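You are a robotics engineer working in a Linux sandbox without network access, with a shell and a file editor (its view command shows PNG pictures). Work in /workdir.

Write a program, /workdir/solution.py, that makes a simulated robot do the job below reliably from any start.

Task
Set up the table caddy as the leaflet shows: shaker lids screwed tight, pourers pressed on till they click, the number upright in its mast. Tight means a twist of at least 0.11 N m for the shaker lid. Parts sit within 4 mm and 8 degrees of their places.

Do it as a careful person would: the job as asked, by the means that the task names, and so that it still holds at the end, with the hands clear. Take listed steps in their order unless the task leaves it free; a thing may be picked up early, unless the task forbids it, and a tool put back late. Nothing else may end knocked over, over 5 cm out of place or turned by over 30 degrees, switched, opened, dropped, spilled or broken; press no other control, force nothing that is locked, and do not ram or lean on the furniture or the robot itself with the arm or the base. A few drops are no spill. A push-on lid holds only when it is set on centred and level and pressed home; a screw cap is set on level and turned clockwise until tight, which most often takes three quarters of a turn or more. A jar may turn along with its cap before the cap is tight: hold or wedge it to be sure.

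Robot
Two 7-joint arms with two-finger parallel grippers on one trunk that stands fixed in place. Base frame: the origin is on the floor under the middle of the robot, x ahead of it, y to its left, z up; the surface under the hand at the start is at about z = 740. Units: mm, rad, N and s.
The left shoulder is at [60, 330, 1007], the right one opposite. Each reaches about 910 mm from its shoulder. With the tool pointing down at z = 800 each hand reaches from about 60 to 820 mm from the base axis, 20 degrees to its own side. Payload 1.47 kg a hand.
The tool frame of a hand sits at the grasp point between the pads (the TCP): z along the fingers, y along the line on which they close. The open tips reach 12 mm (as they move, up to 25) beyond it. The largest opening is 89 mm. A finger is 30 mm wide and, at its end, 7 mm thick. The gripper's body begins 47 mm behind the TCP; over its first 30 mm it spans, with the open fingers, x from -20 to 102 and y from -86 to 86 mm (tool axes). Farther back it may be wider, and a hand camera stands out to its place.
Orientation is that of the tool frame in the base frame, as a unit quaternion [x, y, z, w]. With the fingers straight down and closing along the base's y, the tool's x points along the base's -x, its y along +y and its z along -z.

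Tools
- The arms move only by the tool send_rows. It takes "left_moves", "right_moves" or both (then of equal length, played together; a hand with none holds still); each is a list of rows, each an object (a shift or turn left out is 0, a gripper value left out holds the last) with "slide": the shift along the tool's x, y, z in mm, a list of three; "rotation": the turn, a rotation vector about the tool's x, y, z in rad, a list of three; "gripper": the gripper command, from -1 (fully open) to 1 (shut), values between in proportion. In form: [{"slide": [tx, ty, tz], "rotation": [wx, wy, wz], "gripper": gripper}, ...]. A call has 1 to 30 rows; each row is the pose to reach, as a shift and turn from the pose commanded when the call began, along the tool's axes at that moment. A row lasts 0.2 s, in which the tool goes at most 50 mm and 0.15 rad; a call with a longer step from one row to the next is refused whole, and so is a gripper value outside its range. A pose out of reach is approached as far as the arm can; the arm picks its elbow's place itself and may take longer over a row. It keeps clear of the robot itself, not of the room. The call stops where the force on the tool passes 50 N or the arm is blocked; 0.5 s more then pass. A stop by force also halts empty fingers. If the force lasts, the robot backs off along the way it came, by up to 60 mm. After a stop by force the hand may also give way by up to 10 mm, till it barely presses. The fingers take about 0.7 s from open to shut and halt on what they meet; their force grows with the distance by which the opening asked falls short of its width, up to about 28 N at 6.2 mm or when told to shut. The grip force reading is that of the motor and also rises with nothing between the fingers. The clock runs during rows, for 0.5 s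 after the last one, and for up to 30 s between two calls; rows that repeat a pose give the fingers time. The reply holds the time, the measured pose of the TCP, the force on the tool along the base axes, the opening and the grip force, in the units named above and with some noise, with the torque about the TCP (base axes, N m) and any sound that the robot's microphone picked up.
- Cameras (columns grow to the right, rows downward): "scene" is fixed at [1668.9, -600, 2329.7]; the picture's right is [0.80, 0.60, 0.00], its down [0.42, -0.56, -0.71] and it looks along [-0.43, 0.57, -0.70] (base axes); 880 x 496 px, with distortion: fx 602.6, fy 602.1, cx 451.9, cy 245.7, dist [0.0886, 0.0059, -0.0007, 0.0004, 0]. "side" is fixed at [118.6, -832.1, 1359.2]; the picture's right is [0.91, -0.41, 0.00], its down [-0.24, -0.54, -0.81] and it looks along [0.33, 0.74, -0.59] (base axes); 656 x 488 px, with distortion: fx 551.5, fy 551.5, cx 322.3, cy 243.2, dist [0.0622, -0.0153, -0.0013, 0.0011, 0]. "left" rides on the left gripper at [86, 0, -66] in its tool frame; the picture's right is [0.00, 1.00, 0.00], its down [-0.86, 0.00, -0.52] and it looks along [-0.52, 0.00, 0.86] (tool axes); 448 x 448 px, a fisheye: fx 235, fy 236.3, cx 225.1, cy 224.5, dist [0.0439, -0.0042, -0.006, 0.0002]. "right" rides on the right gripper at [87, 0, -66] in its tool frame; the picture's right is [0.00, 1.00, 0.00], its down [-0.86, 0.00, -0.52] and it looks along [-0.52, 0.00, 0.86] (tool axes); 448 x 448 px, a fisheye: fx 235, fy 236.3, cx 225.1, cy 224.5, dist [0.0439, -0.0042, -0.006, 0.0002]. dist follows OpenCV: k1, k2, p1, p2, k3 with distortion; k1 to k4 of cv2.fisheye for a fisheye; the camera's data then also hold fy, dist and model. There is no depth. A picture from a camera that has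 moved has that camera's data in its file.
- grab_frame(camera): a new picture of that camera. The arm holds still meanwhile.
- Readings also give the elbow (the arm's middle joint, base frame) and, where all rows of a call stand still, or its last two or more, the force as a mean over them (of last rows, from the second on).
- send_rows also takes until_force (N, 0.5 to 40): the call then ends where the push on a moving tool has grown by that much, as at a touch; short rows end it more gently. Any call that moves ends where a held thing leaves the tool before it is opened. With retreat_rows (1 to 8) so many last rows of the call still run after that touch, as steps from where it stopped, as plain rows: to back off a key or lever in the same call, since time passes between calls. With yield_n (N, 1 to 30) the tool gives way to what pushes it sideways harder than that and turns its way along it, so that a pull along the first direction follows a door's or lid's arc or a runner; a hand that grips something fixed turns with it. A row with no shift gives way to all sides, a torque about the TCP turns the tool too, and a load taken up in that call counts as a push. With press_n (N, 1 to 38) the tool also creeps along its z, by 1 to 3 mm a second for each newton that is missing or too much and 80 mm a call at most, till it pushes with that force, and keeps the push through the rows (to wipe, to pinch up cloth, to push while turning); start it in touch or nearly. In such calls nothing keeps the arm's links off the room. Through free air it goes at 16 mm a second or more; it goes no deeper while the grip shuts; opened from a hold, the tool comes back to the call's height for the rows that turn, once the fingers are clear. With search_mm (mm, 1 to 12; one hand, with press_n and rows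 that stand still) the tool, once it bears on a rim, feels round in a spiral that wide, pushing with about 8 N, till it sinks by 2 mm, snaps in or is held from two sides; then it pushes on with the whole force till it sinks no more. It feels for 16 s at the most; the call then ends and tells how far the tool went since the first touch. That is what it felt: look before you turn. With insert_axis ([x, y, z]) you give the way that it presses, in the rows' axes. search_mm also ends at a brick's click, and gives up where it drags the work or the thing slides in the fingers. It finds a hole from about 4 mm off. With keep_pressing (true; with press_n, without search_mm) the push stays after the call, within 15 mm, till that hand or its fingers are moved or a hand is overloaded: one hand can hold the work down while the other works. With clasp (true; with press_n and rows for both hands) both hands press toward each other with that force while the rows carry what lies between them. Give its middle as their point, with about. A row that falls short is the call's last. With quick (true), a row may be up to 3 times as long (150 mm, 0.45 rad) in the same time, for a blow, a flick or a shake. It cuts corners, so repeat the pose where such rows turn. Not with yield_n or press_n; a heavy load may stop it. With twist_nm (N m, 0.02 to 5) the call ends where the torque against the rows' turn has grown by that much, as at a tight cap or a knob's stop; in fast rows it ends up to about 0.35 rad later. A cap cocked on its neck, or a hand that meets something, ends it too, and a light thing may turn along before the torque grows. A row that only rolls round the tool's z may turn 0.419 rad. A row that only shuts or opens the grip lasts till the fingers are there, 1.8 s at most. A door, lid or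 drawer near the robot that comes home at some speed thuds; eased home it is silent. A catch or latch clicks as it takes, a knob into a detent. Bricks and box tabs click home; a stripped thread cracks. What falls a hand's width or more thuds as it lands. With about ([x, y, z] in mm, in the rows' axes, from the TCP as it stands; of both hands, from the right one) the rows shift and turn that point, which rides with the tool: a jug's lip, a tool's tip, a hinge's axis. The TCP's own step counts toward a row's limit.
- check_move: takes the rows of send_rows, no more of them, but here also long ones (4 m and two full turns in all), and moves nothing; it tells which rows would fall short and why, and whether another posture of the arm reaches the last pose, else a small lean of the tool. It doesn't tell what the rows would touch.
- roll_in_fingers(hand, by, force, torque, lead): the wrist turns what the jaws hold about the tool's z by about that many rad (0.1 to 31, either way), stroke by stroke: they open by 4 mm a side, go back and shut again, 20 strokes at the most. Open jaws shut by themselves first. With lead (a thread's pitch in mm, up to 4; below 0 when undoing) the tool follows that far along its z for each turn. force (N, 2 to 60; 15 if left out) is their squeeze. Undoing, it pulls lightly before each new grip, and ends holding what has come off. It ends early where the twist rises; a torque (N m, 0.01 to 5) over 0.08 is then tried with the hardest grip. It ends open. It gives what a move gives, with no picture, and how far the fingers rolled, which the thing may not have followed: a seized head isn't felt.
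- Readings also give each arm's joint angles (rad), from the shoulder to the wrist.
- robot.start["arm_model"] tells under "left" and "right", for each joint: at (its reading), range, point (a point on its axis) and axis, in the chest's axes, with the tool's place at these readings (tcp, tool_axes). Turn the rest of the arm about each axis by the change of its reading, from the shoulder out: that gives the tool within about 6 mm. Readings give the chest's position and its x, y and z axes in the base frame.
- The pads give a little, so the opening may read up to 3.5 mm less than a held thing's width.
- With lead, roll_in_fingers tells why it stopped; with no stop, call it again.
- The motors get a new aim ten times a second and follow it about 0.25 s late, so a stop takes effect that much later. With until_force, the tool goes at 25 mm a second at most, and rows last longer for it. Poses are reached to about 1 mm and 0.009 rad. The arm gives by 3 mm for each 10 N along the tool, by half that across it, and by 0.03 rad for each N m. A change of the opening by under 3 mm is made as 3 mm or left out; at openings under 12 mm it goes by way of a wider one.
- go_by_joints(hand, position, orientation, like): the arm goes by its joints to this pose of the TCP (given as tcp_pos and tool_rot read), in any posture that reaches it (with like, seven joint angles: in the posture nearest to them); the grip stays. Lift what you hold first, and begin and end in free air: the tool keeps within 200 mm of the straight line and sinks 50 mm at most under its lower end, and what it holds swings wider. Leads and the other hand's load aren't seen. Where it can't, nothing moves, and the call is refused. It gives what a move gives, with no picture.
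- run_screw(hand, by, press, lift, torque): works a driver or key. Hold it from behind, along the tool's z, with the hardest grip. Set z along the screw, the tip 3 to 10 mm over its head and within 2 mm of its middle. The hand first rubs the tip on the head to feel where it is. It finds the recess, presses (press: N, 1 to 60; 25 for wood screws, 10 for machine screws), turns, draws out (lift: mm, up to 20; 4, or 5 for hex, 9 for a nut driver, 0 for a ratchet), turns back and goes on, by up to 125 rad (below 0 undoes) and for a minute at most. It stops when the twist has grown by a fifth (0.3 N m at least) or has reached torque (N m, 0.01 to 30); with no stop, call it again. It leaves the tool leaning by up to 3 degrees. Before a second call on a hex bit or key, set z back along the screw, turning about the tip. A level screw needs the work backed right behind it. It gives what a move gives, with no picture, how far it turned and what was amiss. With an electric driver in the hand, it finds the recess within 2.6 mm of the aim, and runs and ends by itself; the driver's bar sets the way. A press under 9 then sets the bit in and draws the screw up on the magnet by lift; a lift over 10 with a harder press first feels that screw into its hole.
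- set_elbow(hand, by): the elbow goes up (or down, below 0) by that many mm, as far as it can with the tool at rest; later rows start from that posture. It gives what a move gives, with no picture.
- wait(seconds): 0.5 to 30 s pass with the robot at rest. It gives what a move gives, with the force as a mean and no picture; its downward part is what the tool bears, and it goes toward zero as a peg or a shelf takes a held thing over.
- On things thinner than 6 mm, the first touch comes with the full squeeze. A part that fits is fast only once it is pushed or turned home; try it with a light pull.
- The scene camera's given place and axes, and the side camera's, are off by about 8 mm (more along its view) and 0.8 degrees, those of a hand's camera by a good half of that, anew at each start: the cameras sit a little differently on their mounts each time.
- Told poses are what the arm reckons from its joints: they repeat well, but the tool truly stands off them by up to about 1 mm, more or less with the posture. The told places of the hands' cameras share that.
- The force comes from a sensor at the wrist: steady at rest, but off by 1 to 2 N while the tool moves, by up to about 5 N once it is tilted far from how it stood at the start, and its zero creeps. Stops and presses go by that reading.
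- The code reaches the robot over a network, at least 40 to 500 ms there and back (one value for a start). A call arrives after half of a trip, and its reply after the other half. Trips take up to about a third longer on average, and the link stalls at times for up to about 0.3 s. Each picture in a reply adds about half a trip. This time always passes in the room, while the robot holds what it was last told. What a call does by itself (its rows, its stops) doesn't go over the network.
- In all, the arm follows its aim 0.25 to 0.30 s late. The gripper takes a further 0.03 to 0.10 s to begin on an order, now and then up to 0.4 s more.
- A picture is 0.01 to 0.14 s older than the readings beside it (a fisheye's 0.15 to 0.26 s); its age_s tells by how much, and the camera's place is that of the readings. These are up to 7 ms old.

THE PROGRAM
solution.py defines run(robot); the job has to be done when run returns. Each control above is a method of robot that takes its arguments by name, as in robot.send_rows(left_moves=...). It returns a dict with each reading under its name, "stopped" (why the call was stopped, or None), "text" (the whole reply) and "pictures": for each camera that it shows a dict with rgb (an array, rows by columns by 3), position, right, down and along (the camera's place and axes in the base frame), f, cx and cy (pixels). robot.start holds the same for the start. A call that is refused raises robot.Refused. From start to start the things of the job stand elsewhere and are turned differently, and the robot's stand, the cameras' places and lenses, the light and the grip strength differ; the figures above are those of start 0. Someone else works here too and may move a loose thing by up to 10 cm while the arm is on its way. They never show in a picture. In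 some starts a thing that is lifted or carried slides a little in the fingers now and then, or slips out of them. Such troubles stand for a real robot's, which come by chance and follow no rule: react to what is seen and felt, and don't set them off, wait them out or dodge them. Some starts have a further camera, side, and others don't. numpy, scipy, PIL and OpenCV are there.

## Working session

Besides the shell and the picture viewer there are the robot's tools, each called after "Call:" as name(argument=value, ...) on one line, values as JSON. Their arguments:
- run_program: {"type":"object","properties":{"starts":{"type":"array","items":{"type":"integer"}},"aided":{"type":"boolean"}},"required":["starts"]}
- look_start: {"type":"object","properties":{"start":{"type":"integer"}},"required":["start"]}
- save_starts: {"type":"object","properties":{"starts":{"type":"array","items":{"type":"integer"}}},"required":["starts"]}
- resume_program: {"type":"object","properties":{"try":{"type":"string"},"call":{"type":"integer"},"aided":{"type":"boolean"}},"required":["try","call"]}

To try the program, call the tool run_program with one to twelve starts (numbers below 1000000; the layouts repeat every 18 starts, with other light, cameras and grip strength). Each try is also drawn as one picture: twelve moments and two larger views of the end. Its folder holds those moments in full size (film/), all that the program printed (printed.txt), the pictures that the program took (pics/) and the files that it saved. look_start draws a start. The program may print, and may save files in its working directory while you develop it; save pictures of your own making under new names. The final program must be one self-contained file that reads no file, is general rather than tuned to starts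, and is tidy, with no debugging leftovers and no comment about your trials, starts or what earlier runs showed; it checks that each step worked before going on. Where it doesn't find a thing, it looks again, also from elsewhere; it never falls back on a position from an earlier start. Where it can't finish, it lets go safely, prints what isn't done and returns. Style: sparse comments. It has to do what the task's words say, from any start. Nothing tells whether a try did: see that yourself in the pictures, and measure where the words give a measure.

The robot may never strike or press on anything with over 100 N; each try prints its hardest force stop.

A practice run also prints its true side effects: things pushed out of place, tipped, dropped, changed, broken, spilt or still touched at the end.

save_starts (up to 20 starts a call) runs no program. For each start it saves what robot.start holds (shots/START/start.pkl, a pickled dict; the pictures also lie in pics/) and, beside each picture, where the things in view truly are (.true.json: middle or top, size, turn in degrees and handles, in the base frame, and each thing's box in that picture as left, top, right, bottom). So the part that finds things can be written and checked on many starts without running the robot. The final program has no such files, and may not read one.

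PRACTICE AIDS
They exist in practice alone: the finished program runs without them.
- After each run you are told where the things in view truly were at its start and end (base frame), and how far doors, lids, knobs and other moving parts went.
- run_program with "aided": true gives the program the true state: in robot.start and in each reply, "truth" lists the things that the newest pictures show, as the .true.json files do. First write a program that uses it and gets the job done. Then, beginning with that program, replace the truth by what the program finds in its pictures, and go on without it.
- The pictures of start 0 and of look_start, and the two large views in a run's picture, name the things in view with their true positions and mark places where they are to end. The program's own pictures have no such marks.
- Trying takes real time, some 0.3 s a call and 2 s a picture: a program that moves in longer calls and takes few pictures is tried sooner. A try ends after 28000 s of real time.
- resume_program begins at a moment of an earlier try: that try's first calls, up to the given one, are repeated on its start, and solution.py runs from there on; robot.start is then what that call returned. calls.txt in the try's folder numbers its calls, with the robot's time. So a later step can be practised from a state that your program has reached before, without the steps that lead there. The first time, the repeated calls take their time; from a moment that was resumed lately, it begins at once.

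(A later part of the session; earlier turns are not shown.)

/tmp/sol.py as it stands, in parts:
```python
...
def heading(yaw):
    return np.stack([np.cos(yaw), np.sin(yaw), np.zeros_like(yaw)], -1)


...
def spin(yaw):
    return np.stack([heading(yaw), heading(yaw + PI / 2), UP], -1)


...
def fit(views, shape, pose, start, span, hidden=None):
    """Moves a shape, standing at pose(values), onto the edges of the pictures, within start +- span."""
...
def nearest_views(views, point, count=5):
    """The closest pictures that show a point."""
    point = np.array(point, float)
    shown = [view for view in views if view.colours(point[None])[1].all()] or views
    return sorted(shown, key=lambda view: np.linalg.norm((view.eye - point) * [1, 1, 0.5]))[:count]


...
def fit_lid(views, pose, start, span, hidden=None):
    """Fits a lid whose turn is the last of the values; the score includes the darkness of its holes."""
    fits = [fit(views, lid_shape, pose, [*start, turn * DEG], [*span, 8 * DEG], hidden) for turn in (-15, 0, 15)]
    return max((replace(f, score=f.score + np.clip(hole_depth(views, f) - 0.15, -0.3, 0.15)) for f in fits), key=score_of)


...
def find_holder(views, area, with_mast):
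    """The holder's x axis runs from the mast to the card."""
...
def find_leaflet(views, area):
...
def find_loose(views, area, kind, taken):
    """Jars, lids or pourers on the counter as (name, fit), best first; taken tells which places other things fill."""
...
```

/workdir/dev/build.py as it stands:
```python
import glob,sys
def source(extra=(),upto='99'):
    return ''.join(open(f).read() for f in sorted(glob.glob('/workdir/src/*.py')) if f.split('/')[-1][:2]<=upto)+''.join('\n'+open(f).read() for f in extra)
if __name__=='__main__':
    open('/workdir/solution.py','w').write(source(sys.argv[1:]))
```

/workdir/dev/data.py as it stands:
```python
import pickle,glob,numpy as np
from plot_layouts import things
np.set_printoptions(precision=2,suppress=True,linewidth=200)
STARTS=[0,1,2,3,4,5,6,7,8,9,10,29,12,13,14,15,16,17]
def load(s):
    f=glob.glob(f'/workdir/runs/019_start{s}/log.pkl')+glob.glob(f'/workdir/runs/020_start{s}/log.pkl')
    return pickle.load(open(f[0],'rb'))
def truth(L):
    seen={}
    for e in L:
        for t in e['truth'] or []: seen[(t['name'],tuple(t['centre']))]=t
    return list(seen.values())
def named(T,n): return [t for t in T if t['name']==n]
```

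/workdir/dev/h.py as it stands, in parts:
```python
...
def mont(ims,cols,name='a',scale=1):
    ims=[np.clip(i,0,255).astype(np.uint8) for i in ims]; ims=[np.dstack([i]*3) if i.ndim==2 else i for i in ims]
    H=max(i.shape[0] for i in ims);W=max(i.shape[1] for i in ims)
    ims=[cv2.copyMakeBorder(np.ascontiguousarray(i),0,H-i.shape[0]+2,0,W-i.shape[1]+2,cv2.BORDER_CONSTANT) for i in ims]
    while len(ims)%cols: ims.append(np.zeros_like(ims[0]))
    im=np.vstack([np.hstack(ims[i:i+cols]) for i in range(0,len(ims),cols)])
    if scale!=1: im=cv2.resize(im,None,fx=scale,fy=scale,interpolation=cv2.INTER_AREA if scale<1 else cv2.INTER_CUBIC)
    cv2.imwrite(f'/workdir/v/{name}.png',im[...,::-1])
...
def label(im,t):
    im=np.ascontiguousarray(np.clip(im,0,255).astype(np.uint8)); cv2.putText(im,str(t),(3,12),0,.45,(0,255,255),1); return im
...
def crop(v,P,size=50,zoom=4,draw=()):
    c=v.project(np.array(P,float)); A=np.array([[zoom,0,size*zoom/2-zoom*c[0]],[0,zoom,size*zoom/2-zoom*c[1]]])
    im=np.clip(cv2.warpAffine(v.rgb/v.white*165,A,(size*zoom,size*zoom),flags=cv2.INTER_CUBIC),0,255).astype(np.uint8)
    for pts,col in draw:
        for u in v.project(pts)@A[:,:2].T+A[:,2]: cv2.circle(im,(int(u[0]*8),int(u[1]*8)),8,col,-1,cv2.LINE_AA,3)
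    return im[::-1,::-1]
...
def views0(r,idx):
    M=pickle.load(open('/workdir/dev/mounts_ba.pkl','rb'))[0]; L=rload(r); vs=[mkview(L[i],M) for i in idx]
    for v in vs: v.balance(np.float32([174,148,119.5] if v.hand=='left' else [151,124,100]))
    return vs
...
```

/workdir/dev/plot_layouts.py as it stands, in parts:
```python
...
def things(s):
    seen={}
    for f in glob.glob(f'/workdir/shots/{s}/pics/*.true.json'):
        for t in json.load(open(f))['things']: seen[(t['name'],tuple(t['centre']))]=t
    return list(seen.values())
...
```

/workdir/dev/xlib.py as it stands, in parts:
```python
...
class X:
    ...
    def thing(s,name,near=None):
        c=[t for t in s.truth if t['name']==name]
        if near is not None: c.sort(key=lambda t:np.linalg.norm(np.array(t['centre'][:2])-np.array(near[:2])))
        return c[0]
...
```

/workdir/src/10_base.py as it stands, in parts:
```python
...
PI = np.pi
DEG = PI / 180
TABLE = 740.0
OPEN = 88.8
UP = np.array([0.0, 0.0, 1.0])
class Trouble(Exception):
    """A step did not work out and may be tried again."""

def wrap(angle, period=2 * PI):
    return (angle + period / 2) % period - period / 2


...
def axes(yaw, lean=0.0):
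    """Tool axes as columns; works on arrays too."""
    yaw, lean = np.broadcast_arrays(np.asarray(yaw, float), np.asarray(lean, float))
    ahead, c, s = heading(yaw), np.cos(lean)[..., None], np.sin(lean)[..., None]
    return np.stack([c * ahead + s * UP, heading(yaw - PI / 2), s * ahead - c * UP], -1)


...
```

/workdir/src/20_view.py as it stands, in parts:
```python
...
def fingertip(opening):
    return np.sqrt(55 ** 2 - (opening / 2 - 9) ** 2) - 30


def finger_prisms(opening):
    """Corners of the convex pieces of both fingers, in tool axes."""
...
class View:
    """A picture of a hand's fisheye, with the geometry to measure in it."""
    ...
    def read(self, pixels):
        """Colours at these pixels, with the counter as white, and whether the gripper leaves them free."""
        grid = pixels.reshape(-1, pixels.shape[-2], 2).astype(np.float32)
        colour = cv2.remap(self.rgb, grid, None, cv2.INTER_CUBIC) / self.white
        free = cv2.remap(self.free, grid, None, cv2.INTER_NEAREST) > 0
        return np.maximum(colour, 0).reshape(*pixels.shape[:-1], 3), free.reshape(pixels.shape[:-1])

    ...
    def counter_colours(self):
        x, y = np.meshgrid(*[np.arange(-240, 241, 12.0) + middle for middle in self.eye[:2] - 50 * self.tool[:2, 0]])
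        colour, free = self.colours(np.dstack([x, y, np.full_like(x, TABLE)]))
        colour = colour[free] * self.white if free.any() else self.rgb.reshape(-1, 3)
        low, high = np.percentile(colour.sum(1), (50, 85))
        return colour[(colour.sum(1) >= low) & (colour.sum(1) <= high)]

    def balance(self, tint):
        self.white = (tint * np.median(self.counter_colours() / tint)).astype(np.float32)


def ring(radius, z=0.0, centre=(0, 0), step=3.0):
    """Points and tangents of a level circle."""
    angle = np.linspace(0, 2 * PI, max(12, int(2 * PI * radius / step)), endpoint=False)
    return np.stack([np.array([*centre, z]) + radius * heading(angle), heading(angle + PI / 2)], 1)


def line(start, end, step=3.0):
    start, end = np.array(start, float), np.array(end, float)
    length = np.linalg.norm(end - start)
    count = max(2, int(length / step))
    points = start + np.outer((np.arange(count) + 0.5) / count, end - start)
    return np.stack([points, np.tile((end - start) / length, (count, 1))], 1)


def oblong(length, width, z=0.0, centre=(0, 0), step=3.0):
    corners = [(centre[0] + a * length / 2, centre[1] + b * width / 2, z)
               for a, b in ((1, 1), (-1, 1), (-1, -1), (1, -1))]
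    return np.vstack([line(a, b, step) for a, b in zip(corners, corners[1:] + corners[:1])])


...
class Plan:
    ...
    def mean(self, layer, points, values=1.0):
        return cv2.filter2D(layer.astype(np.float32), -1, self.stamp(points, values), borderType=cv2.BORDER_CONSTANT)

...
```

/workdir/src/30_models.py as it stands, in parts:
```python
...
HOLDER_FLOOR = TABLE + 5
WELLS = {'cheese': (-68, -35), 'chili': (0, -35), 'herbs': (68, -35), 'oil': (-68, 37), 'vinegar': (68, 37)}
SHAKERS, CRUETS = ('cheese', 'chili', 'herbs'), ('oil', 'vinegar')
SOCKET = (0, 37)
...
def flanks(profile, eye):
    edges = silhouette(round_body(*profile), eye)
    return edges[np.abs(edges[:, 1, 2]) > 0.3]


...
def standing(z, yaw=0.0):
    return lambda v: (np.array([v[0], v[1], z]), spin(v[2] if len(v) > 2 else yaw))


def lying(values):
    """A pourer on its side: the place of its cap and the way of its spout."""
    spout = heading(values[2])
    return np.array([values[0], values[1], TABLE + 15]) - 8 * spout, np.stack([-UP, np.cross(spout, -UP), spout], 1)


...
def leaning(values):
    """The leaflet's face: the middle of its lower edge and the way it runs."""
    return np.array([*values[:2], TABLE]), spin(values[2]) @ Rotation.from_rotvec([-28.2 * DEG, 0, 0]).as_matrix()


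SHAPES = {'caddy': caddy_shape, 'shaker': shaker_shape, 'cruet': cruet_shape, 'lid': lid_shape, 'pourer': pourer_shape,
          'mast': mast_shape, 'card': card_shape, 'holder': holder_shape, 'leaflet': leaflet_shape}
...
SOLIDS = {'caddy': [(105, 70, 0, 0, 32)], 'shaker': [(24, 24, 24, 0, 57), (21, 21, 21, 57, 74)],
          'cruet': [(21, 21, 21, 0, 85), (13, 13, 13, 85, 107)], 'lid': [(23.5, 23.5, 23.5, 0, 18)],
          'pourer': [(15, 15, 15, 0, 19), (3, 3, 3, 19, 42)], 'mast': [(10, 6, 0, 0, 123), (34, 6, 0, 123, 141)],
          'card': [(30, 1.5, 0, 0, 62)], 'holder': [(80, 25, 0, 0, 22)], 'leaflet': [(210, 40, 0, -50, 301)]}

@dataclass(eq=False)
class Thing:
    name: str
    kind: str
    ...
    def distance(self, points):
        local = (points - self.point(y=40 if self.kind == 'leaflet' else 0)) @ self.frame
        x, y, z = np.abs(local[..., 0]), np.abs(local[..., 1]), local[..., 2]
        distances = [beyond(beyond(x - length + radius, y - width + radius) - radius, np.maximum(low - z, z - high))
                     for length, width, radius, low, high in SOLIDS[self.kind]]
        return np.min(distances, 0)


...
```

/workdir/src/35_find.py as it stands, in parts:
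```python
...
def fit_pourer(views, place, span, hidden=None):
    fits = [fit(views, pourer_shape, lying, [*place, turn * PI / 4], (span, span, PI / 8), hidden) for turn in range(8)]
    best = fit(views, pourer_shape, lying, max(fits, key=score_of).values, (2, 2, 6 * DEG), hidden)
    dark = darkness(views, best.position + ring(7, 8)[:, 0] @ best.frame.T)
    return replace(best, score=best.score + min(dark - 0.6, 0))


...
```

```bash
cd /workdir && python3 - <<'E'
s=open('src/35_find.py').read()
s=s.replace("""    return replace(best, score=best.score + min(dark - 0.6, 0))
""","""    past_tip = fit(views, lambda eye: flanks([(2.5, 50), (2.5, 75)], eye), lying, best.values, (1.5, 1.5, DEG), hidden)
    return replace(best, score=best.score + min(dark - 0.6, 0) + min(0.25 - past_tip.score, 0))
""")
open('src/35_find.py','w').write(s)
E
cat > src/40_hand.py <<'E'


# ---------------------------------------------------------------- an arm with its gripper

def gripper_balls(opening):
    """Centres and radii of balls that cover the gripper, in tool axes."""
    finger = ([(x, 3.7, z, 4) for x in (-11, 0, 11) for z in (-4, -11)] + [(x, 6.5, z, 7) for x in (-8, 8) for z in (-19, -30)]
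              + [(x, 12, -42, 12) for x in (-4, 4)] + [(0, 26, -62, 17)])
    body = ([(0, y, -64, 21) for y in (-30, 0, 30)] + [(0, y, -100, 38) for y in (-22, 22)]
            + [(0, 0, z, 46) for z in (-135, -172, -210, -247)] + [(-42, 0, -118, 26)]
            + [(84, y, -66, 21) for y in (-10, 10)] + [(72, 0, -95, 22), (52, 0, -125, 26)])
    return np.array([(x, side * (opening / 2 + y), fingertip(opening) + z, radius)
                     for x, y, z, radius in finger for side in (-1, 1)] + body)


def unit(vectors):
    return vectors / (np.linalg.norm(vectors, axis=-1, keepdims=True) + 1e-9)


def dot(a, b):
    return (a * b).sum(-1)


def between(start, end, step=40.0, turn=0.13):
    """Evenly spaced poses after start, up to end."""
    start, end = np.asarray(start, float), np.asarray(end, float)
    count = int(max(np.linalg.norm(end[:3] - start[:3]) / step, np.linalg.norm(end[3:] - start[3:]) / turn)) + 1
    return list(np.linspace(start, end, count + 1)[1:])


class Hand:
    def __init__(self, robot, name):
        self.robot, self.name, self.reply = robot, name, robot.start
        self.side = 1 if name == 'left' else -1
        self.shoulder = np.array(robot.start['chest position']) + [60, 330 * self.side, 0]
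        self.mount, self.tint = np.zeros(6), None
        self.held, self.hold = None, None

    def reading(self, key):
        return np.array(self.reply[f'{self.name}_{key}'], float)

    @property
    def tcp(self):
        return self.reading('tcp_pos')

    @property
    def tool(self):
        return Rotation.from_quat(self.reading('tool_rot')).as_matrix()

    @property
    def opening(self):
        return float(np.clip(self.reading('grip_width'), 0, OPEN))

    @property
    def force(self):
        return self.reading('mean force' if f'{self.name}_mean force' in self.reply else 'ft_force')

    @property
    def pose(self):
        tool = self.tool
        return np.r_[self.tcp, np.arctan2(tool[0, 1], -tool[1, 1]), np.arctan2(tool[2, 0], -tool[2, 2])]

    def rows(self, poses):
        tcp, tool = self.tcp, self.tool
        return [{'slide': ((pose[:3] - tcp) @ tool).tolist(),
                 'rotation': Rotation.from_matrix(tool.T @ axes(*pose[3:])).as_rotvec().tolist()} for pose in poses]

    def call(self, rows, **options):
        """Plays rows; returns why they were stopped, if they were."""
        self.reply = self.robot.send_rows(**{f'{self.name}_moves': rows}, **options)
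        if self.held:
            position, frame = self.hold
            self.held.position, self.held.frame = self.tcp + self.tool @ position, self.tool @ frame
            if self.opening < WIDTHS[self.held.kind] - min(4, 0.6 * WIDTHS[self.held.kind]) or 'left the tool' in (self.reply['stopped'] or ''):
                raise Lost(self.held)
        return self.reply['stopped']

    def follow(self, poses, **options):
        for first in range(0, len(poses), 20):
            part = list(poses[first:first + 20])
            stopped = self.call(self.rows(part + part[-1:] * 2), **options)
            if stopped:
                return stopped
            if 'press_n' not in options and (np.linalg.norm(self.tcp - part[-1][:3]) > 10 or abs(wrap(self.pose[3] - part[-1][3])) > 0.08):
                return 'out of reach'
        return None

    def near(self, pose):
        """The present pose, with its yaw counted from the side of this one."""
        here = self.pose
        here[3] = pose[3] + wrap(here[3] - pose[3])
        return here

    def line_to(self, pose, step=30.0, **options):
        return self.follow(between(self.near(pose), pose, step), **options)

    def move(self, pose, step=30.0, **options):
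        stopped = self.line_to(pose, step, **options)
        if stopped:
            raise Trouble(f'the {self.name} hand was stopped: {stopped}')

    def grip(self, opening):
        self.call([{'gripper': 1 - 2 * opening / OPEN}])
        if abs(self.opening - opening) > 2:
            self.call([{}] * 2)

    def look(self):
        view = View(self.robot.grab_frame(camera=self.name)['pictures'][self.name], self.tcp, self.tool, self.opening, self.mount)
        colours = view.counter_colours()
        view.balance(np.median(unit(colours), 0) if self.tint is None else self.tint)
        return view

    def can_follow(self, poses):
        try:
            return 'fall short' not in self.robot.check_move(**{f'{self.name}_moves': self.rows(poses)})['text']
        except self.robot.Refused:
            return False

    def posture(self, poses):
        """Spare reach, bend of the wrist, roll of the last joint and balls along the forearm, with the elbow up."""
        tool = axes(poses[..., 3], poses[..., 4])
        along = tool[..., 2]
        flange = poses[..., :3] - 247 * along - self.shoulder
        outward = unit(flange - dot(flange, along)[..., None] * along)
        wrist = flange - 76 * outward
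        stretch = np.linalg.norm(wrist, axis=-1)
        corner = np.arccos(np.clip((stretch ** 2 + 351.2 ** 2 - 297.7 ** 2) / (2 * 351.2 * stretch), -1, 1))
        bend = np.arctan2(-dot(wrist, along), dot(wrist, outward)) + 77.25 * DEG - corner
        roll = np.arctan2(dot(outward, tool[..., 1]), dot(outward, tool[..., 0]))
        back = unit(-wrist)
        forearm = np.cos(corner)[..., None] * back + np.sin(corner)[..., None] * unit(UP - back[..., 2:] * back)
        return 649 - stretch, bend, roll, self.shoulder + wrist[..., None, :] + forearm[..., None, :] * [[0], [70], [140]]

    def strain(self, poses):
        """How awkward poses are for the arm; infinite where they are out of its reach."""
        spare, bend, roll, _ = self.posture(poses)
        cost = (3 * np.exp(-np.maximum(spare, 0) / 25) + 6 * np.maximum(0.65 - bend, 0) + 3 * np.maximum(bend - 2.1, 0)
                + 1.5 * np.maximum(np.abs(roll) - 1.6, 0) ** 2 + np.maximum(spare - 420, 0) / 25)
        return np.where((spare > 6) & (bend > 0.25) & (bend < 2.7) & (np.abs(roll) < 2.8), cost, np.inf)

    def gaps(self, poses, things, opening, load=None):
        """For each pose, how far the hand and its load stay from each thing and, last, from the counter."""
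        balls = gripper_balls(opening) if load is None else np.vstack([gripper_balls(opening), load])
        centres = poses[..., None, :3] + np.einsum('...ij,nj->...ni', axes(poses[..., 3], poses[..., 4]), balls[:, :3])
        centres = np.concatenate([centres, self.posture(poses)[3]], -2).astype(np.float32)
        radii = np.r_[balls[:, 3], 55, 55, 55]
        return np.stack([(thing.distance(centres) - radii).min(-1) for thing in things]
                        + [(centres[..., 2] - radii).min(-1) - TABLE], -1)

    def load(self):
        """Balls that cover the held thing, in tool axes."""
        if not self.held:
            return None
        position, frame = self.hold
        points = np.vstack([oblong(2 * length, 2 * width, z, step=12)[:, 0] if radius == 0 else ring(radius, z, step=12)[:, 0]
                            for length, width, radius, low, high in SOLIDS[self.held.kind] for z in (low, (low + high) / 2)])
        return np.c_[position + points @ frame.T, np.zeros(len(points))]

    def routes(self, start, goal, things, opening, load, margin, roll=None):
        """Ways from start to goal that rise over all things in between, the best first."""
        found = []
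        roll = self.posture(start)[2] if roll is None else roll
        for turn in (0, -2 * PI, 2 * PI):
            end = np.r_[goal[:3], start[3] + wrap(goal[3] - start[3]) + turn, goal[4]]
            straight = np.array([start] + between(start, end, 22, 0.16))
            share = np.linspace(0, 1, len(straight))
            for pull in (0, 70, 150, 240):
                path = straight - np.outer(np.sin(PI * share) * pull, [1, 0, 0, 0, 0])
                rolls = np.unwrap(self.posture(path)[2])
                rolls += roll + wrap(rolls[0] - roll) - rolls[0]
                if np.abs(rolls).max() > max(2.9, abs(rolls[0]) + 0.05) or path[:, 0].min() < min(start[0], goal[0], 280) - 1:
                    continue
                lifts = np.arange(0, 300, 12.0)
                tight = self.gaps(path[:, None] + np.outer(lifts, [0, 0, 1, 0, 0]), things, opening, load).min(-1) < margin
                floor = path[:, 2] + np.where(tight, lifts + 12, 0).max(1)
                floor = (floor - 14 * np.maximum(np.abs(share - share[:, None]) * (len(share) - 1) - 1, 0)).max(1)
                path[:, 2] = np.minimum(np.maximum.accumulate(floor), np.maximum.accumulate(floor[::-1])[::-1])
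                spare, bend, _, _ = self.posture(path)
                if not tight[:, -1].any() and spare.min() > 0 and bend.min() > min(0.15, bend[0] - 0.02):
                    found.append((path[:, 2].mean() + 0.25 * pull + 60 * np.exp(-spare.min() / 20) + 60 * max(0.4 - bend.min(), 0), path))
                    if path[:, 2].max() < max(start[2], goal[2]) + 60 and spare.min() > 30 and bend.min() > 0.4:
                        break
        return [path for _, path in sorted(found, key=lambda entry: entry[0])]

    def travel(self, goal, things):
        """Goes to a pose: straight up, across above everything on the way, and straight down."""
        roll = self.side * self.reading('joint angles')[6]
        for margin in (22, 12) if self.held else (40, 22, 12):
            for path in self.routes(self.pose, goal, things, self.opening, self.load(), margin, roll):
                if not self.can_follow(sparse(path) + [goal]):
                    continue
                if path[0, 2] > self.tcp[2] + 4:
                    self.move(path[0])
                stopped = self.follow([pose for a, b in zip(path, path[1:]) for pose in between(a, b, 45, 0.145)])
                if stopped:
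                    raise Trouble(f'the {self.name} hand was stopped: {stopped}')
                if path[-1, 2] > goal[2] + 1:
                    self.move(goal)
                return
        raise Trouble(f'the {self.name} hand has no way there')


def sparse(path, count=10):
    return list(path[np.unique(np.linspace(0, len(path) - 1, count).round().astype(int))])
E
python3 - <<'E'
s=open('/workdir/src/10_base.py').read()
s=s.replace('''def wrap(''','''class Lost(Trouble):
    """The thing given as its argument is not where it was taken to be."""


def wrap(''',1)
open('/workdir/src/10_base.py','w').write(s)
s=open('/workdir/src/30_models.py').read()
s=s.replace('''

@dataclass(eq=False)''','''WIDTHS = {'shaker': 48, 'cruet': 41.5, 'lid': 46.7, 'pourer': 29.8, 'mast': 12, 'card': 3}


@dataclass(eq=False)''')
open('/workdir/src/30_models.py','w').write(s)
s=open('/workdir/src/40_hand.py').read()
s=s.replace("between(start, end, 22, 0.16)","between(start, end, 28, 0.14)")
open('/workdir/src/40_hand.py','w').write(s)
E
cd dev && python3 - <<'E'
from h import *
class R: pass
L=load(0); r=R(); r.start=dict(L[0]['state'])
for e in L[2:]:
    h=Hand(r,e['cam']); h.reply=e['state']; sp,b,ro,_=h.posture(h.pose); j=h.reading('joint angles'); print(e['cam'],h.pose,'spare %.0f bend %.2f roll %.2f'%(sp,b,ro*h.side),j)
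v=views0('004',[21,23,26]); ims=[]
for x,w in zip(v,(88.8,50,0)):
    P=np.vstack([np.vstack([line(a,b,2)[:,0] for a in c for b in c if np.count_nonzero(a-b)==1]) for c in finger_prisms(w)[:2]]); x.white=x.white*.45
    ims.append(crop(x,x.tcp+x.tool@[0,0,0],260,2,[(x.tcp+P@x.tool.T,(255,0,255))])[100:400])
mont(ims,3)
E
```

```text
left [ 520.1     0.   1059.4    -0.      0.17] spare 111 bend 1.23 roll 0.62 [ 0.8   0.19 -0.15  1.59 -0.08  1.23  0.67]
left [ 389.7    59.7  1029.8    -0.52    0.26] spare 271 bend 0.95 roll 0.17 [ 0.92 -0.38 -0.18  2.31 -0.15  0.96  0.29]
left [389.3  129.5  999.7   -1.75   0.18] spare 273 bend 1.12 roll -1.21 [ 1.15 -0.43 -0.61  2.31 -0.08  1.12 -1.14]
left [ 400.1   250.2  1030.7    -0.      0.35] spare 347 bend 0.94 roll 0.24 [ 0.44 -0.73 -0.13  2.58 -0.24  0.96  0.43]
left [ 390.1   220.1  1000.1     1.4     0.17] spare 280 bend 1.24 roll 1.73 [ 0.14 -0.41  0.25  2.34 -0.07  1.25  1.79]
left [ 350.2   280.2  1009.9     2.44    0.  ] spare 317 bend 1.30 roll 2.61 [-0.07 -0.65  0.19  2.48  0.12  1.31  2.5 ]
right [ 390.1   -60.   1029.9     0.52    0.26] spare 271 bend 0.95 roll 0.16 [ 0.15 -0.42  0.48  2.3   0.2   0.96  0.01]
right [ 390.   -210.    999.4     1.74    0.17] spare 291 bend 1.18 roll -1.40 [ 0.33 -0.44 -0.07  2.38  0.15  1.19 -1.54]
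right [ 399.8  -330.   1030.4     0.      0.35] spare 356 bend 0.95 roll 0.00 [-0.23 -0.79  0.18  2.62  0.19  0.96 -0.16]
right [ 389.9  -300.2  1000.2    -1.4     0.18] spare 302 bend 1.21 roll 1.49 [-0.69 -0.7   0.72  2.41  0.29  1.26  1.22]
right [ 350.2  -360.3  1010.1    -2.45   -0.  ] spare 319 bend 1.30 roll 2.34 [-0.96 -0.84  0.62  2.46  0.46  1.43  1.87]
```

View /workdir/v/a.png

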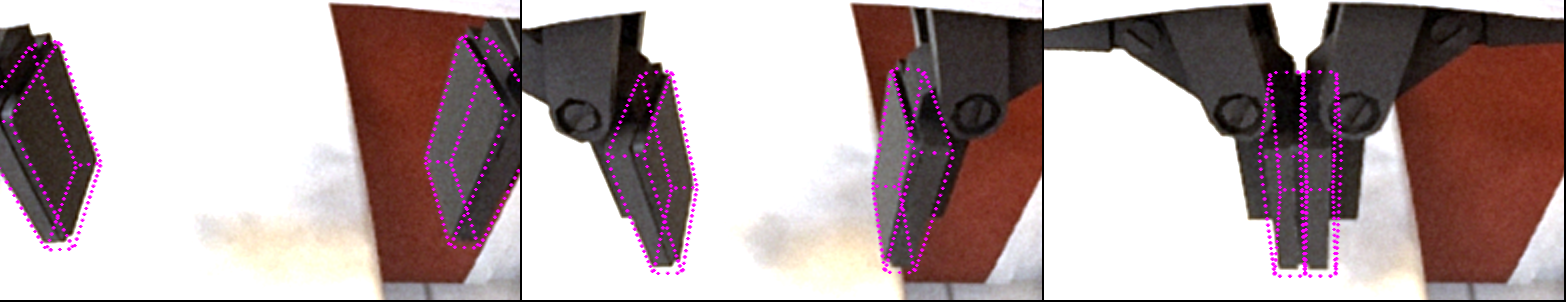

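```bash
cd /workdir && cat > src/50_scene.py <<'E'


# ---------------------------------------------------------------- what stands where

COUNTER = ((190, -700), (980, 480))
SURE = {'caddy': 0.5, 'holder': 0.33, 'shaker': 0.36, 'cruet': 0.36, 'lid': 0.4, 'pourer': 0.42, 'mast': 0.36, 'card': 0.36}


class Scene:
    def __init__(self):
        self.things = []
        self.counter = None

    def __getitem__(self, name):
        return next(thing for thing in self.things if thing.name == name)

    def add(self, name, kind, found, base=None):
        self.things.append(Thing(name, kind, found.position, found.frame, base))
        return self.things[-1]

    def loose(self, kind):
        return [thing for thing in self.things if thing.kind == kind and thing.base is None]

    def on(self, base):
        return [thing for thing in self.things if thing.base is base]

    def but(self, *these):
        return [thing for thing in self.things if thing not in these]

    def shift(self, thing, position, frame):
        """Moves a thing along with all that rests in it."""
        turn = frame @ thing.frame.T
        for other in self.on(thing):
            self.shift(other, position + turn @ (other.position - thing.position), turn @ other.frame)
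        thing.position, thing.frame = position, frame

    def taken(self, *but):
        def test(points):
            low = points * [1, 1, 0] + (TABLE + 10) * UP
            return np.min([thing.distance(low) for thing in self.but(*but)], 0) < 8
        return test

    def hidden(self, thing):
        """A test for the points of a thing that others cover in a picture."""
        def test(points, view):
            rays = points[:, None] + unit(view.eye - points)[:, None] * np.arange(8, 190, 4.0)[:, None]
            covered = np.zeros(len(points), bool)
            for other in self.but(thing):
                if other.distance(rays[::6, ::4]).min() < 30:
                    covered |= (other.distance(rays) < 1.5).any(1)
            return covered
        return test

    def track(self, thing, views, span, yaw=0.0):
        """Fits a thing near where it is taken to be; span gives the shifts and turns allowed, in level axes with this yaw."""
        ways, basis = np.flatnonzero(span), spin(yaw)
        pivot = thing.point(z=GRIP_HEIGHT.get(thing.kind, 0))

        def pose(values):
            six = np.zeros(6)
            six[ways] = values
            turn = Rotation.from_rotvec(basis @ six[3:]).as_matrix()
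            return pivot + basis @ six[:3] + turn @ (thing.position - pivot), turn @ thing.frame

        span = (np.array(span) * [1, 1, 1, DEG, DEG, DEG])[ways]
        if thing.kind == 'lid' and ways[-1] == 5:
            return fit_lid(views, pose, np.zeros(len(ways) - 1), span[:-1], self.hidden(thing))
        return fit(views, SHAPES[thing.kind], pose, np.zeros(len(ways)), span, self.hidden(thing))

    def measure(self, thing, views, reach=12):
        turn = {'shaker': 0, 'cruet': 0, 'caddy': 4, 'holder': 4, 'pourer': 12}.get(thing.kind, 6)
        found = self.track(thing, views, (reach, reach, 0, 0, 0, turn))
        if found.score < SURE[thing.kind] or found.seen < 0.15:
            raise Lost(thing)
        self.shift(thing, found.position, found.frame)

    def sight(self, thing, view):
        """Where a thing appears in this very picture; its height is left free so that the camera's errors drop out."""
        self.measure(thing, [view], 12 if thing.kind == 'caddy' else 5)
        found = self.track(thing, [view], (1.5, 1.5, 2, 0.5, 0.5, 0.5) if thing.kind == 'caddy' else (1.5, 1.5, 2, 0, 0, 0))
        return replace(thing, position=found.position, frame=found.frame)

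    def measure_held(self, hand, view):
        thing, yaw = hand.held, hand.pose[3]
        for span in (5, 0, 10, 0, 6, 0), (1.5, 2, 1.5, 0, 2, 0):
            found = self.track(thing, [view], span, yaw)
            thing.position, thing.frame = found.position, found.frame
        if found.score < SURE[thing.kind] - 0.08:
            raise Trouble(f'the {thing.name} is not seen well in the hand')
        hand.hold = (thing.position - hand.tcp) @ hand.tool, hand.tool.T @ thing.frame

    def take_stock(self, views, caddy):
        """Enters all things of the job; returns the names of those not found."""
        self.things = []
        self.add('caddy', 'caddy', fit(views, caddy_shape, standing(TABLE), caddy, (6, 6, 3 * DEG)))
        self.add('leaflet', 'leaflet', find_leaflet(views, ((480, -400), (1000, 450))))
        holder = self.add('holder', 'holder', find_holder(views, COUNTER, True))
        missing = []
        for kind, offset in ('mast', -45), ('card', 40):
            place = holder.point(x=offset)
            found = fit(nearest_views(views, place + 60 * UP, 4), SHAPES[kind], standing(HOLDER_FLOOR), [*place[:2], holder.yaw], (5, 5, 4 * DEG))
            self.add(kind, kind, found, holder)
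            missing += [kind] * int(found.score < 0.33)
        for kind, names in ('shaker', SHAKERS), ('cruet', CRUETS), ('lid', ['lid'] * 3), ('pourer', ['pourer'] * 2):
            names = list(names)
            for name, found in find_loose(views, COUNTER, kind, self.taken()):
                if name in names and found.score > 0.33:
                    names.remove(name)
                    self.add(name, kind, found)
            missing += names
        return missing

    def free_spots(self, thing):
        """Places between the things as they first stood, and so on the counter, with the most room first."""
        spots = np.array([(x, y, TABLE) for x in range(250, 800, 35) for y in range(-500, 300, 35)
                          if cv2.pointPolygonTest(self.counter, (x, y), True) > 10], float)
        room = np.min([other.distance(spots + 12 * UP) for other in self.but(thing)], 0)
        return spots[np.argsort(-room)][:max(6, min(40, (room > 55).sum()))]
E
python3 - <<'E'
s=open('/workdir/src/30_models.py').read()
s=s.replace('''

@dataclass(eq=False)''','''GRIP_HEIGHT = {'shaker': 51, 'cruet': 70, 'lid': 7, 'pourer': 8, 'mast': 130, 'card': 48}


@dataclass(eq=False)''')
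s=s.replace('''    @property
    def yaw(self):
        way = self.frame[:, 2 if abs(self.frame[2, 0]) > 0.7 else 0]
''','''    @property
    def upright(self):
        return self.frame[2, 2] > 0.7

    @property
    def yaw(self):
        way = self.frame[:, 0 if self.upright else 2]
''')
open('/workdir/src/30_models.py','w').write(s)
s=open('/workdir/src/40_hand.py').read()
i=s.index('    def load(self)'); j=s.index('    def routes')
s=s[:i]+s[j:]
s=s.replace('def unit(','''def load_balls(kind, hold):
    """Points that cover a held thing, as balls in tool axes."""
    points = np.vstack([oblong(2 * length, 2 * width, z, step=12)[:, 0] if radius == 0 else ring(radius, z, step=12)[:, 0]
                        for length, width, radius, low, high in SOLIDS[kind] for z in (low, (low + high) / 2)])
    return np.c_[hold[0] + points @ hold[1].T, np.zeros(len(points))]


def unit(''')
s=s.replace("self.opening, self.load(), margin, roll):","self.opening, load, margin, roll):").replace("""        roll = self.side * self.reading('joint angles')[6]
""","""        roll = self.side * self.reading('joint angles')[6]
        load = load_balls(self.held.kind, self.hold) if self.held else None
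""")
open('/workdir/src/40_hand.py','w').write(s)
E
cat > src/60_plan.py <<'E'


# ---------------------------------------------------------------- choosing hand and grasp

YAWS = np.arange(-180, 180, 10) * DEG
JAWS = {'shaker': 66, 'cruet': 60, 'lid': 64, 'pourer': 50, 'mast': 36, 'card': 28}
HOVER = {'shaker': 55, 'cruet': 70, 'lid': 45, 'pourer': 50, 'mast': 45, 'card': 45}


@dataclass
class Goal:
    """Where a thing's grip point is to go, with which of its own directions up, and at which yaws of the hand."""
    point: np.ndarray
    base: object = None
    yaws: np.ndarray = field(default_factory=YAWS.copy)
    up: np.ndarray = field(default_factory=UP.copy)
    rise: float = 30.0
    sweep: int = 0


def grasp(thing, yaw, lean):
    """The tool's pose for gripping a thing; for low things the fingers' lower corners just clear the counter."""
    point = thing.point(z=GRIP_HEIGHT[thing.kind])
    across, along = 0.0, {'shaker': 4, 'cruet': 4, 'mast': 9, 'card': 13}.get(thing.kind)
    if along is None:
        across = -7 * np.clip(lean / (25 * DEG), -1, 1)
        room = point[2] - TABLE - 1.5 - (15 - abs(across)) * abs(np.sin(lean))
        along = fingertip(WIDTHS[thing.kind]) - room / np.cos(lean)
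    yaw, lean = np.broadcast_arrays(yaw, lean)
    return np.concatenate([point - axes(yaw, lean) @ [across, 0, along], yaw[..., None], lean[..., None]], -1)


def hold_of(thing, pose):
    tool = axes(*pose[3:])
    return (thing.position - pose[:3]) @ tool, tool.T @ thing.frame


def setting(kind, hold, goal, yaw):
    """The tool's pose that brings a held thing to its goal."""
    up = hold[1] @ goal.up
    yaw, lean = np.broadcast_arrays(yaw, np.arctan2(up[0], -up[2]))
    position = goal.point - axes(yaw, lean) @ (hold[0] + GRIP_HEIGHT[kind] * hold[1][:, 2])
    return np.concatenate([position, yaw[..., None], lean[..., None]], -1)


def crowding(gaps):
    return np.where(gaps[..., :-1].min(-1) > 2.5, 8 * np.exp(-np.maximum(gaps[..., :-1], 0) / 6).sum(-1), np.inf)


def pick_costs(hand, poses, kind, things):
    levels = poses[:, None] + np.outer([0, 25, HOVER[kind] + 25], [0, 0, 1, 0, 0])
    return (hand.strain(levels).max(1) + crowding(hand.gaps(levels, things, JAWS[kind])).max(1)
            + np.abs(poses[:, 4]) * (1 if kind == 'pourer' else 3))


def set_costs(hand, kind, hold, goal, things):
    """Cost of each of the goal's yaws; with a sweep, of turning on clockwise from it by so many steps."""
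    poses = setting(kind, hold, goal, goal.yaws)
    levels = poses[:, None] + np.outer([0, 25, goal.rise + 25], [0, 0, 1, 0, 0])
    others = [thing for thing in things if thing is not goal.base or thing.kind in ('caddy', 'holder')]
    costs = hand.strain(levels).max(1) + crowding(hand.gaps(levels, others, WIDTHS[kind] + 13)).max(1)
    if goal.sweep:
        rolls = hand.posture(poses)[2]
        costs = np.where(np.abs(rolls - np.roll(rolls, goal.sweep)) < PI, np.max([np.roll(costs, k) for k in range(goal.sweep + 1)], 0), np.inf)
    return costs


def grasp_ways(thing, standing_up):
    """Leans and yaws at which a thing may be gripped."""
    leans = np.array([0, 8, 16, 24, 32, -8, -16]) * DEG
    if not thing.upright and standing_up:
        return [(lean * DEG, np.array([thing.yaw + PI])) for lean in (48, 55, 62)]
    if thing.upright and thing.kind not in ('mast', 'card'):
        return [(lean, YAWS) for lean in leans]
    return [(lean, np.array([thing.yaw + turn])) for lean in np.r_[leans, -24 * DEG] for turn in (0, PI)]


@dataclass
class Move:
    cost: float
    hand: Hand
    yaw: float
    lean: float
    set_yaw: float


def moves(hands, thing, goal, things):
    """All ways of taking a thing to a goal with one grasp, the best first."""
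    found = []
    for hand in hands:
        for lean, yaws in grasp_ways(thing, goal.up[2] > 0.7):
            poses = grasp(thing, yaws, lean)
            picks = pick_costs(hand, poses, thing.kind, things)
            if np.isfinite(picks).any():
                sets = set_costs(hand, thing.kind, hold_of(thing, poses[0]), goal, things)
                costs = picks[:, None] + sets + 0.2 * np.abs(wrap(yaws[:, None] - goal.yaws))
                for pick in np.argsort(costs.min(1))[:9:4]:
                    found.append(Move(costs[pick].min(), hand, yaws[pick], lean, goal.yaws[costs[pick].argmin()]))
    return sorted((move for move in found if np.isfinite(move.cost)), key=lambda move: move.cost)
E
cd dev && cat > t_plan.py <<'E'
from h import *
class R: pass
def scene_of(T):
    sc=Scene(); nm={'table caddy':'caddy','number holder':'holder','number mast':'mast','table number card':'card','shaker lid':'lid','herb shaker':'herbs'}
    for t in T:
        n=t['name']; y=np.radians(t['yaw']); p=np.r_[t['centre'][:2],t['foot_top_z'][0]].astype(float)
        if n=='caddy leaflet': sc.things.append(Thing('leaflet','leaflet',*leaning([*(p[:2]-95*heading(y+PI/2)[:2]),y])))
        elif n=='pourer': sc.things.append(Thing(n,n,*lying([*(p[:2]-13*heading(y)[:2]),y])))
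        elif n.endswith(('shaker','cruet')): sc.things.append(Thing(nm.get(n,n.split()[0]),n.split()[1],p,spin(y)))
        elif n in nm: sc.things.append(Thing(nm[n],nm[n],p,spin(y)))
    return sc
if __name__=='__main__':
  for s in STARTS:
    L=load(s); r=R(); r.start=dict(L[0]['state']); H=[Hand(r,'left'),Hand(r,'right')]; sc=scene_of(truth(L)); c=sc['caddy']; o=f'{s:2d}'; t0=time.time()
    def do(ts,foot,base,**k):
        global o
        g=Goal(foot+GRIP_HEIGHT[ts[0].kind]*UP,base,**k); best=[(m[0].cost,t,m[0]) for t in ts for m in [moves(H,t,g,sc.but(t))] if m]
        if best: _,t,m=min(best,key=lambda b:b[0]); o+=' %s%3.0f/%-4.1f'%(m.hand.name[0],np.degrees(m.lean),m.cost)
        else: t=ts[0]; o+='   ----   '
        t.position=foot; t.frame=c.frame; t.base=base
    for j in SHAKERS: do([sc[j]],c.point(*WELLS[j],8),c)
    o+=' |'
    for j in SHAKERS: do(sc.loose('lid'),sc[j].point(z=62),sc[j],sweep=6)
    o+=' |'
    for j in CRUETS: do([sc[j]],c.point(*WELLS[j],8),c)
    o+=' |'
    for j in CRUETS: do(sc.loose('pourer'),sc[j].point(z=94),sc[j])
    o+=' |'
    do([sc['mast']],c.point(*SOCKET,8),c,yaws=c.yaw+np.array([0,PI])); do([sc['card']],sc['mast'].point(z=128),sc['mast'],yaws=c.yaw+np.array([0,PI]))
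    print(o,'%.0fs'%(time.time()-t0))
E
python3 t_plan.py
```

```text
 0 r  0/2.1  l  0/1.9  r  0/2.2  | r -8/1.6  r-16/2.0  l  8/2.8  | r  0/0.2  l  0/0.1  | l 48/5.8    ----    | r  0/0.4  r  0/0.9  1s
 1 r 16/3.8  l  0/1.8  l  8/3.2  | r  0/0.4  r  0/1.1  r -8/1.4  | l  8/0.8  r  8/1.4  |   ----      ----    | r 16/1.5  r 16/2.0  1s
 2 r  0/1.5  l  0/1.5  r  0/2.3  | r  0/0.3  r -8/1.6  r 16/2.2  | l  0/0.5  l 16/1.5  |   ----      ----    | r  8/1.8  r  8/2.0  1s
 3 r  0/2.0  r  0/1.7  r  0/1.7  | r -8/1.3  l  0/1.3  r-16/2.2  | r  0/0.2  r  0/0.2  | r 48/2.2    ----    | r  0/0.0  r  0/0.5  1s
 4 r  0/1.5  l  0/2.4  l  0/2.2  | l  0/0.5  r  0/1.3  r -8/1.1  | r  0/0.1  r  0/0.6  | r 48/8.7    ----    | r  0/0.3  r  0/1.0  1s
 5 l  0/1.9  l  0/1.5  r  0/1.6  | r -8/1.3  r -8/1.9  r  0/1.8  | r  0/0.1  l  0/0.3  |   ----      ----    | r  0/0.4  r  0/0.7  1s
 6 l  0/1.5  l  0/1.7  r  8/2.7  | l  0/0.6  r  0/1.1  r -8/1.4  | l  0/0.9  l 16/2.2  | l 55/3.2    ----    | r 16/1.7  r 16/2.6  1s
 7 l  0/1.9  l  0/1.8  l  0/1.6  | r  0/0.8  r  0/1.2  r 24/4.6  | l 16/1.8  l 24/2.4  | r 48/2.1  r 48/6.5  | r  0/1.1  r  0/0.9  1s
 8 l  8/3.1  l  8/2.6  l  0/1.6  | l 16/1.4  r  8/2.1  r  0/1.2  | l 24/2.1  l 16/1.6  | l 48/7.7    ----    | r 16/1.9  r  8/1.6  1s
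 9 l  0/1.7  l  0/2.3  l  8/5.7  | r  8/1.3  r  0/1.7  r 16/3.2  | l 16/1.9  r 16/1.6  |   ----      ----    | r 24/2.1  r 32/3.2  1s
10 l  0/2.0  l  0/2.1  l  0/1.6  | r  0/0.5  r -8/1.4  r -8/1.0  | r  0/0.4  l  0/0.4  | l 48/1.7  r 48/3.1  | r  0/0.8  r  0/0.7  1s
29 r 24/5.4  l 24/5.3  l 16/4.4  | r  0/2.1  r 16/5.9  r 24/9.3  | r  8/0.9  r  8/0.8  | r 55/5.1    ----    | r  0/1.0  r  0/1.3  1s
12 l  0/1.8  r  0/2.3  r  0/2.6  | r -8/1.0  l  8/2.3  r-16/1.9  | r  0/0.3  r  0/0.2  | l 48/5.0    ----    | r  0/0.1  r  0/0.5  1s
13 l  8/3.1  l  0/2.1  l  0/1.8  | l  8/2.3  l 32/8.2    ----    | l 16/2.5  l  8/0.7  |   ----      ----    | l 24/1.7  r 32/3.4  1s
14 l  0/1.9  r  0/1.7  l 24/5.7  | l  0/0.8  r  0/1.4  r -8/1.3  | l  8/1.1  l 24/3.1  | r 48/2.7    ----    | r 24/2.5  r 32/3.9  1s
15 r  0/1.8  r  0/1.8  l  0/1.8  | l  0/0.9  l -8/1.9  r -8/1.7  | l  0/0.2  r  0/0.4  | r 48/1.9    ----    | r  0/0.1  r  0/0.4  1s
16 r  0/1.4  l  0/1.7  r  0/2.6  | l  0/0.4  r  0/1.1  r -8/1.5  | l  0/0.3  r  0/0.3  | r 48/1.5  r 48/2.8  | r  0/0.1  r  0/0.4  1s
17 l  0/1.9  l  0/2.1  r  0/1.6  | l  0/0.9  r  0/1.4  r  0/1.3  | l  8/1.1  l 16/2.2  | r 48/2.9  r 48/4.6  | r 16/1.9  r 16/2.6  1s
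```

```bash
cd /workdir/dev && tail -n 42 e11.py | cut -c1-260; grep -v "^        " ../runs/017_start0/printed.txt | cut -c1-150 | tail -n 22; python3 - <<'E'
from h import *
T=truth(load(0)); c=np.array(named(T,'table number card')[0]['centre'],float)
vs=views0('004',[12,13,14,15,16,17]); mont([label(crop(v,c,125,2),(v.eye-c).round()) for v in vs],6)
E
```

```text
def run(robot):
    x=X(robot)
    try: body(x)
    finally: x.save()
def body(x):
    h='right'; N=['mast','card']; s=np.array([344,-145.7,0]); R=O(-7)
    for d,dy in [((2,-1.5),0),((-2,1.5),0),((0,2.5),0),((3,0),0),((1,1),1.5)]:
        q=s+Rz(-7)@np.array([*d,0.]); print(d,dy); R=O(-7+dy)
        x.cmd[h]=x.pose(h); x.go(h,at(x.pose(h)[0],958),step=5); x.go(h,at(q,958),R); x.go(h,at(q,942),step=2,until_force=2,tag='down')
        x.rows(h,[dict(slide=[0,0,0])]*3,'search',press_n=3,search_mm=4); x.snap(h,'',N)
    x.cmd[h]=x.pose(h); x.go(h,at(x.pose(h)[0],960),step=5)
    for d in [(0,0),(0,.7),(0,1.5),(0,-.7),(0,-1.5)]:
        print('corner',d); q=s+Rz(-7)@np.array([*d,0.]); R=O(-7,12)
        x.go(h,at(q,968)-Rz(-7)@[12,0,0],R); x.go(h,at(q,945)-Rz(-7)@[12,0,0],step=2,until_force=2,tag='down'); x.snap(h,'',N)
        x.go(h,at(x.pose(h)[0],968),step=10)
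search     t=420.1 r p=[345.1, -144.0, 954.2] F=[-0.7, 0.3, 2.5] T=[-0.05, 0.18, -0.01] w=2.8  {'the right tool went since the first touch': [-0.3, 0.
go         t=422.1 r p=[345.4, -143.4, 958.8] F=[-0.3, 0.0, -0.2] T=[-0.01, -0.05, 0.0] w=2.8  
corner (0, 0)
go         t=423.6 r p=[332.5, -144.4, 966.9] F=[-0.3, 0.1, -0.2] T=[-0.02, -0.05, -0.01] w=2.8  
down       t=425.7 r p=[332.1, -143.4, 958.6] F=[-0.4, -0.1, 0.4] T=[0.0, -0.04, 0.01] w=2.8  the force on the tool changed by as much as was asked; t
go         t=427.5 r p=[332.2, -143.5, 968.0] F=[0.1, 0.0, -0.4] T=[-0.01, 0.0, 0.01] w=2.8  
corner (0, 0.7)
go         t=428.9 r p=[332.2, -143.6, 967.6] F=[-0.2, 0.0, -0.2] T=[-0.01, -0.04, 0.0] w=2.8  
down       t=432.6 r p=[332.7, -143.2, 945.3] F=[-0.3, -0.3, 0.4] T=[0.03, -0.02, 0.02] w=2.8  the force on the tool changed by as much as was asked; 
go         t=434.8 r p=[332.5, -143.6, 968.8] F=[-0.3, -0.1, -0.1] T=[0.0, -0.03, -0.01] w=2.8  
corner (0, 1.5)
go         t=436.1 r p=[331.6, -142.7, 968.4] F=[0.1, 0.0, -0.3] T=[-0.02, 0.01, -0.01] w=2.8  
down       t=438.4 r p=[332.2, -142.5, 958.9] F=[-0.2, -0.3, 0.2] T=[0.02, 0.0, 0.01] w=2.8  the force on the tool changed by as much as was asked; th
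go         t=440.3 r p=[332.0, -143.0, 968.6] F=[-0.1, -0.1, -0.4] T=[0.0, -0.03, 0.0] w=2.8  
corner (0, -0.7)
go         t=441.6 r p=[331.9, -145.2, 968.2] F=[0.1, -0.2, -0.3] T=[0.02, 0.01, 0.01] w=2.8  
down       t=445.2 r p=[332.2, -144.9, 945.6] F=[-0.4, 0.0, 0.7] T=[0.0, -0.02, 0.01] w=2.8  the force on the tool changed by as much as was asked; th
go         t=447.5 r p=[332.2, -144.9, 968.1] F=[-0.2, -0.2, -0.3] T=[0.01, -0.04, 0.0] w=2.8  
corner (0, -1.5)
go         t=448.8 r p=[331.4, -145.5, 968.2] F=[0.3, -0.1, -0.5] T=[0.0, 0.03, 0.0] w=2.8  
down       t=451.1 r p=[331.8, -145.1, 958.7] F=[-0.5, -0.2, 0.3] T=[0.01, -0.03, 0.0] w=2.8  the force on the tool changed by as much as was asked; t
go         t=452.9 r p=[331.4, -145.4, 967.7] F=[-0.1, -0.1, -0.3] T=[0.0, -0.02, 0.0] w=2.8  
```

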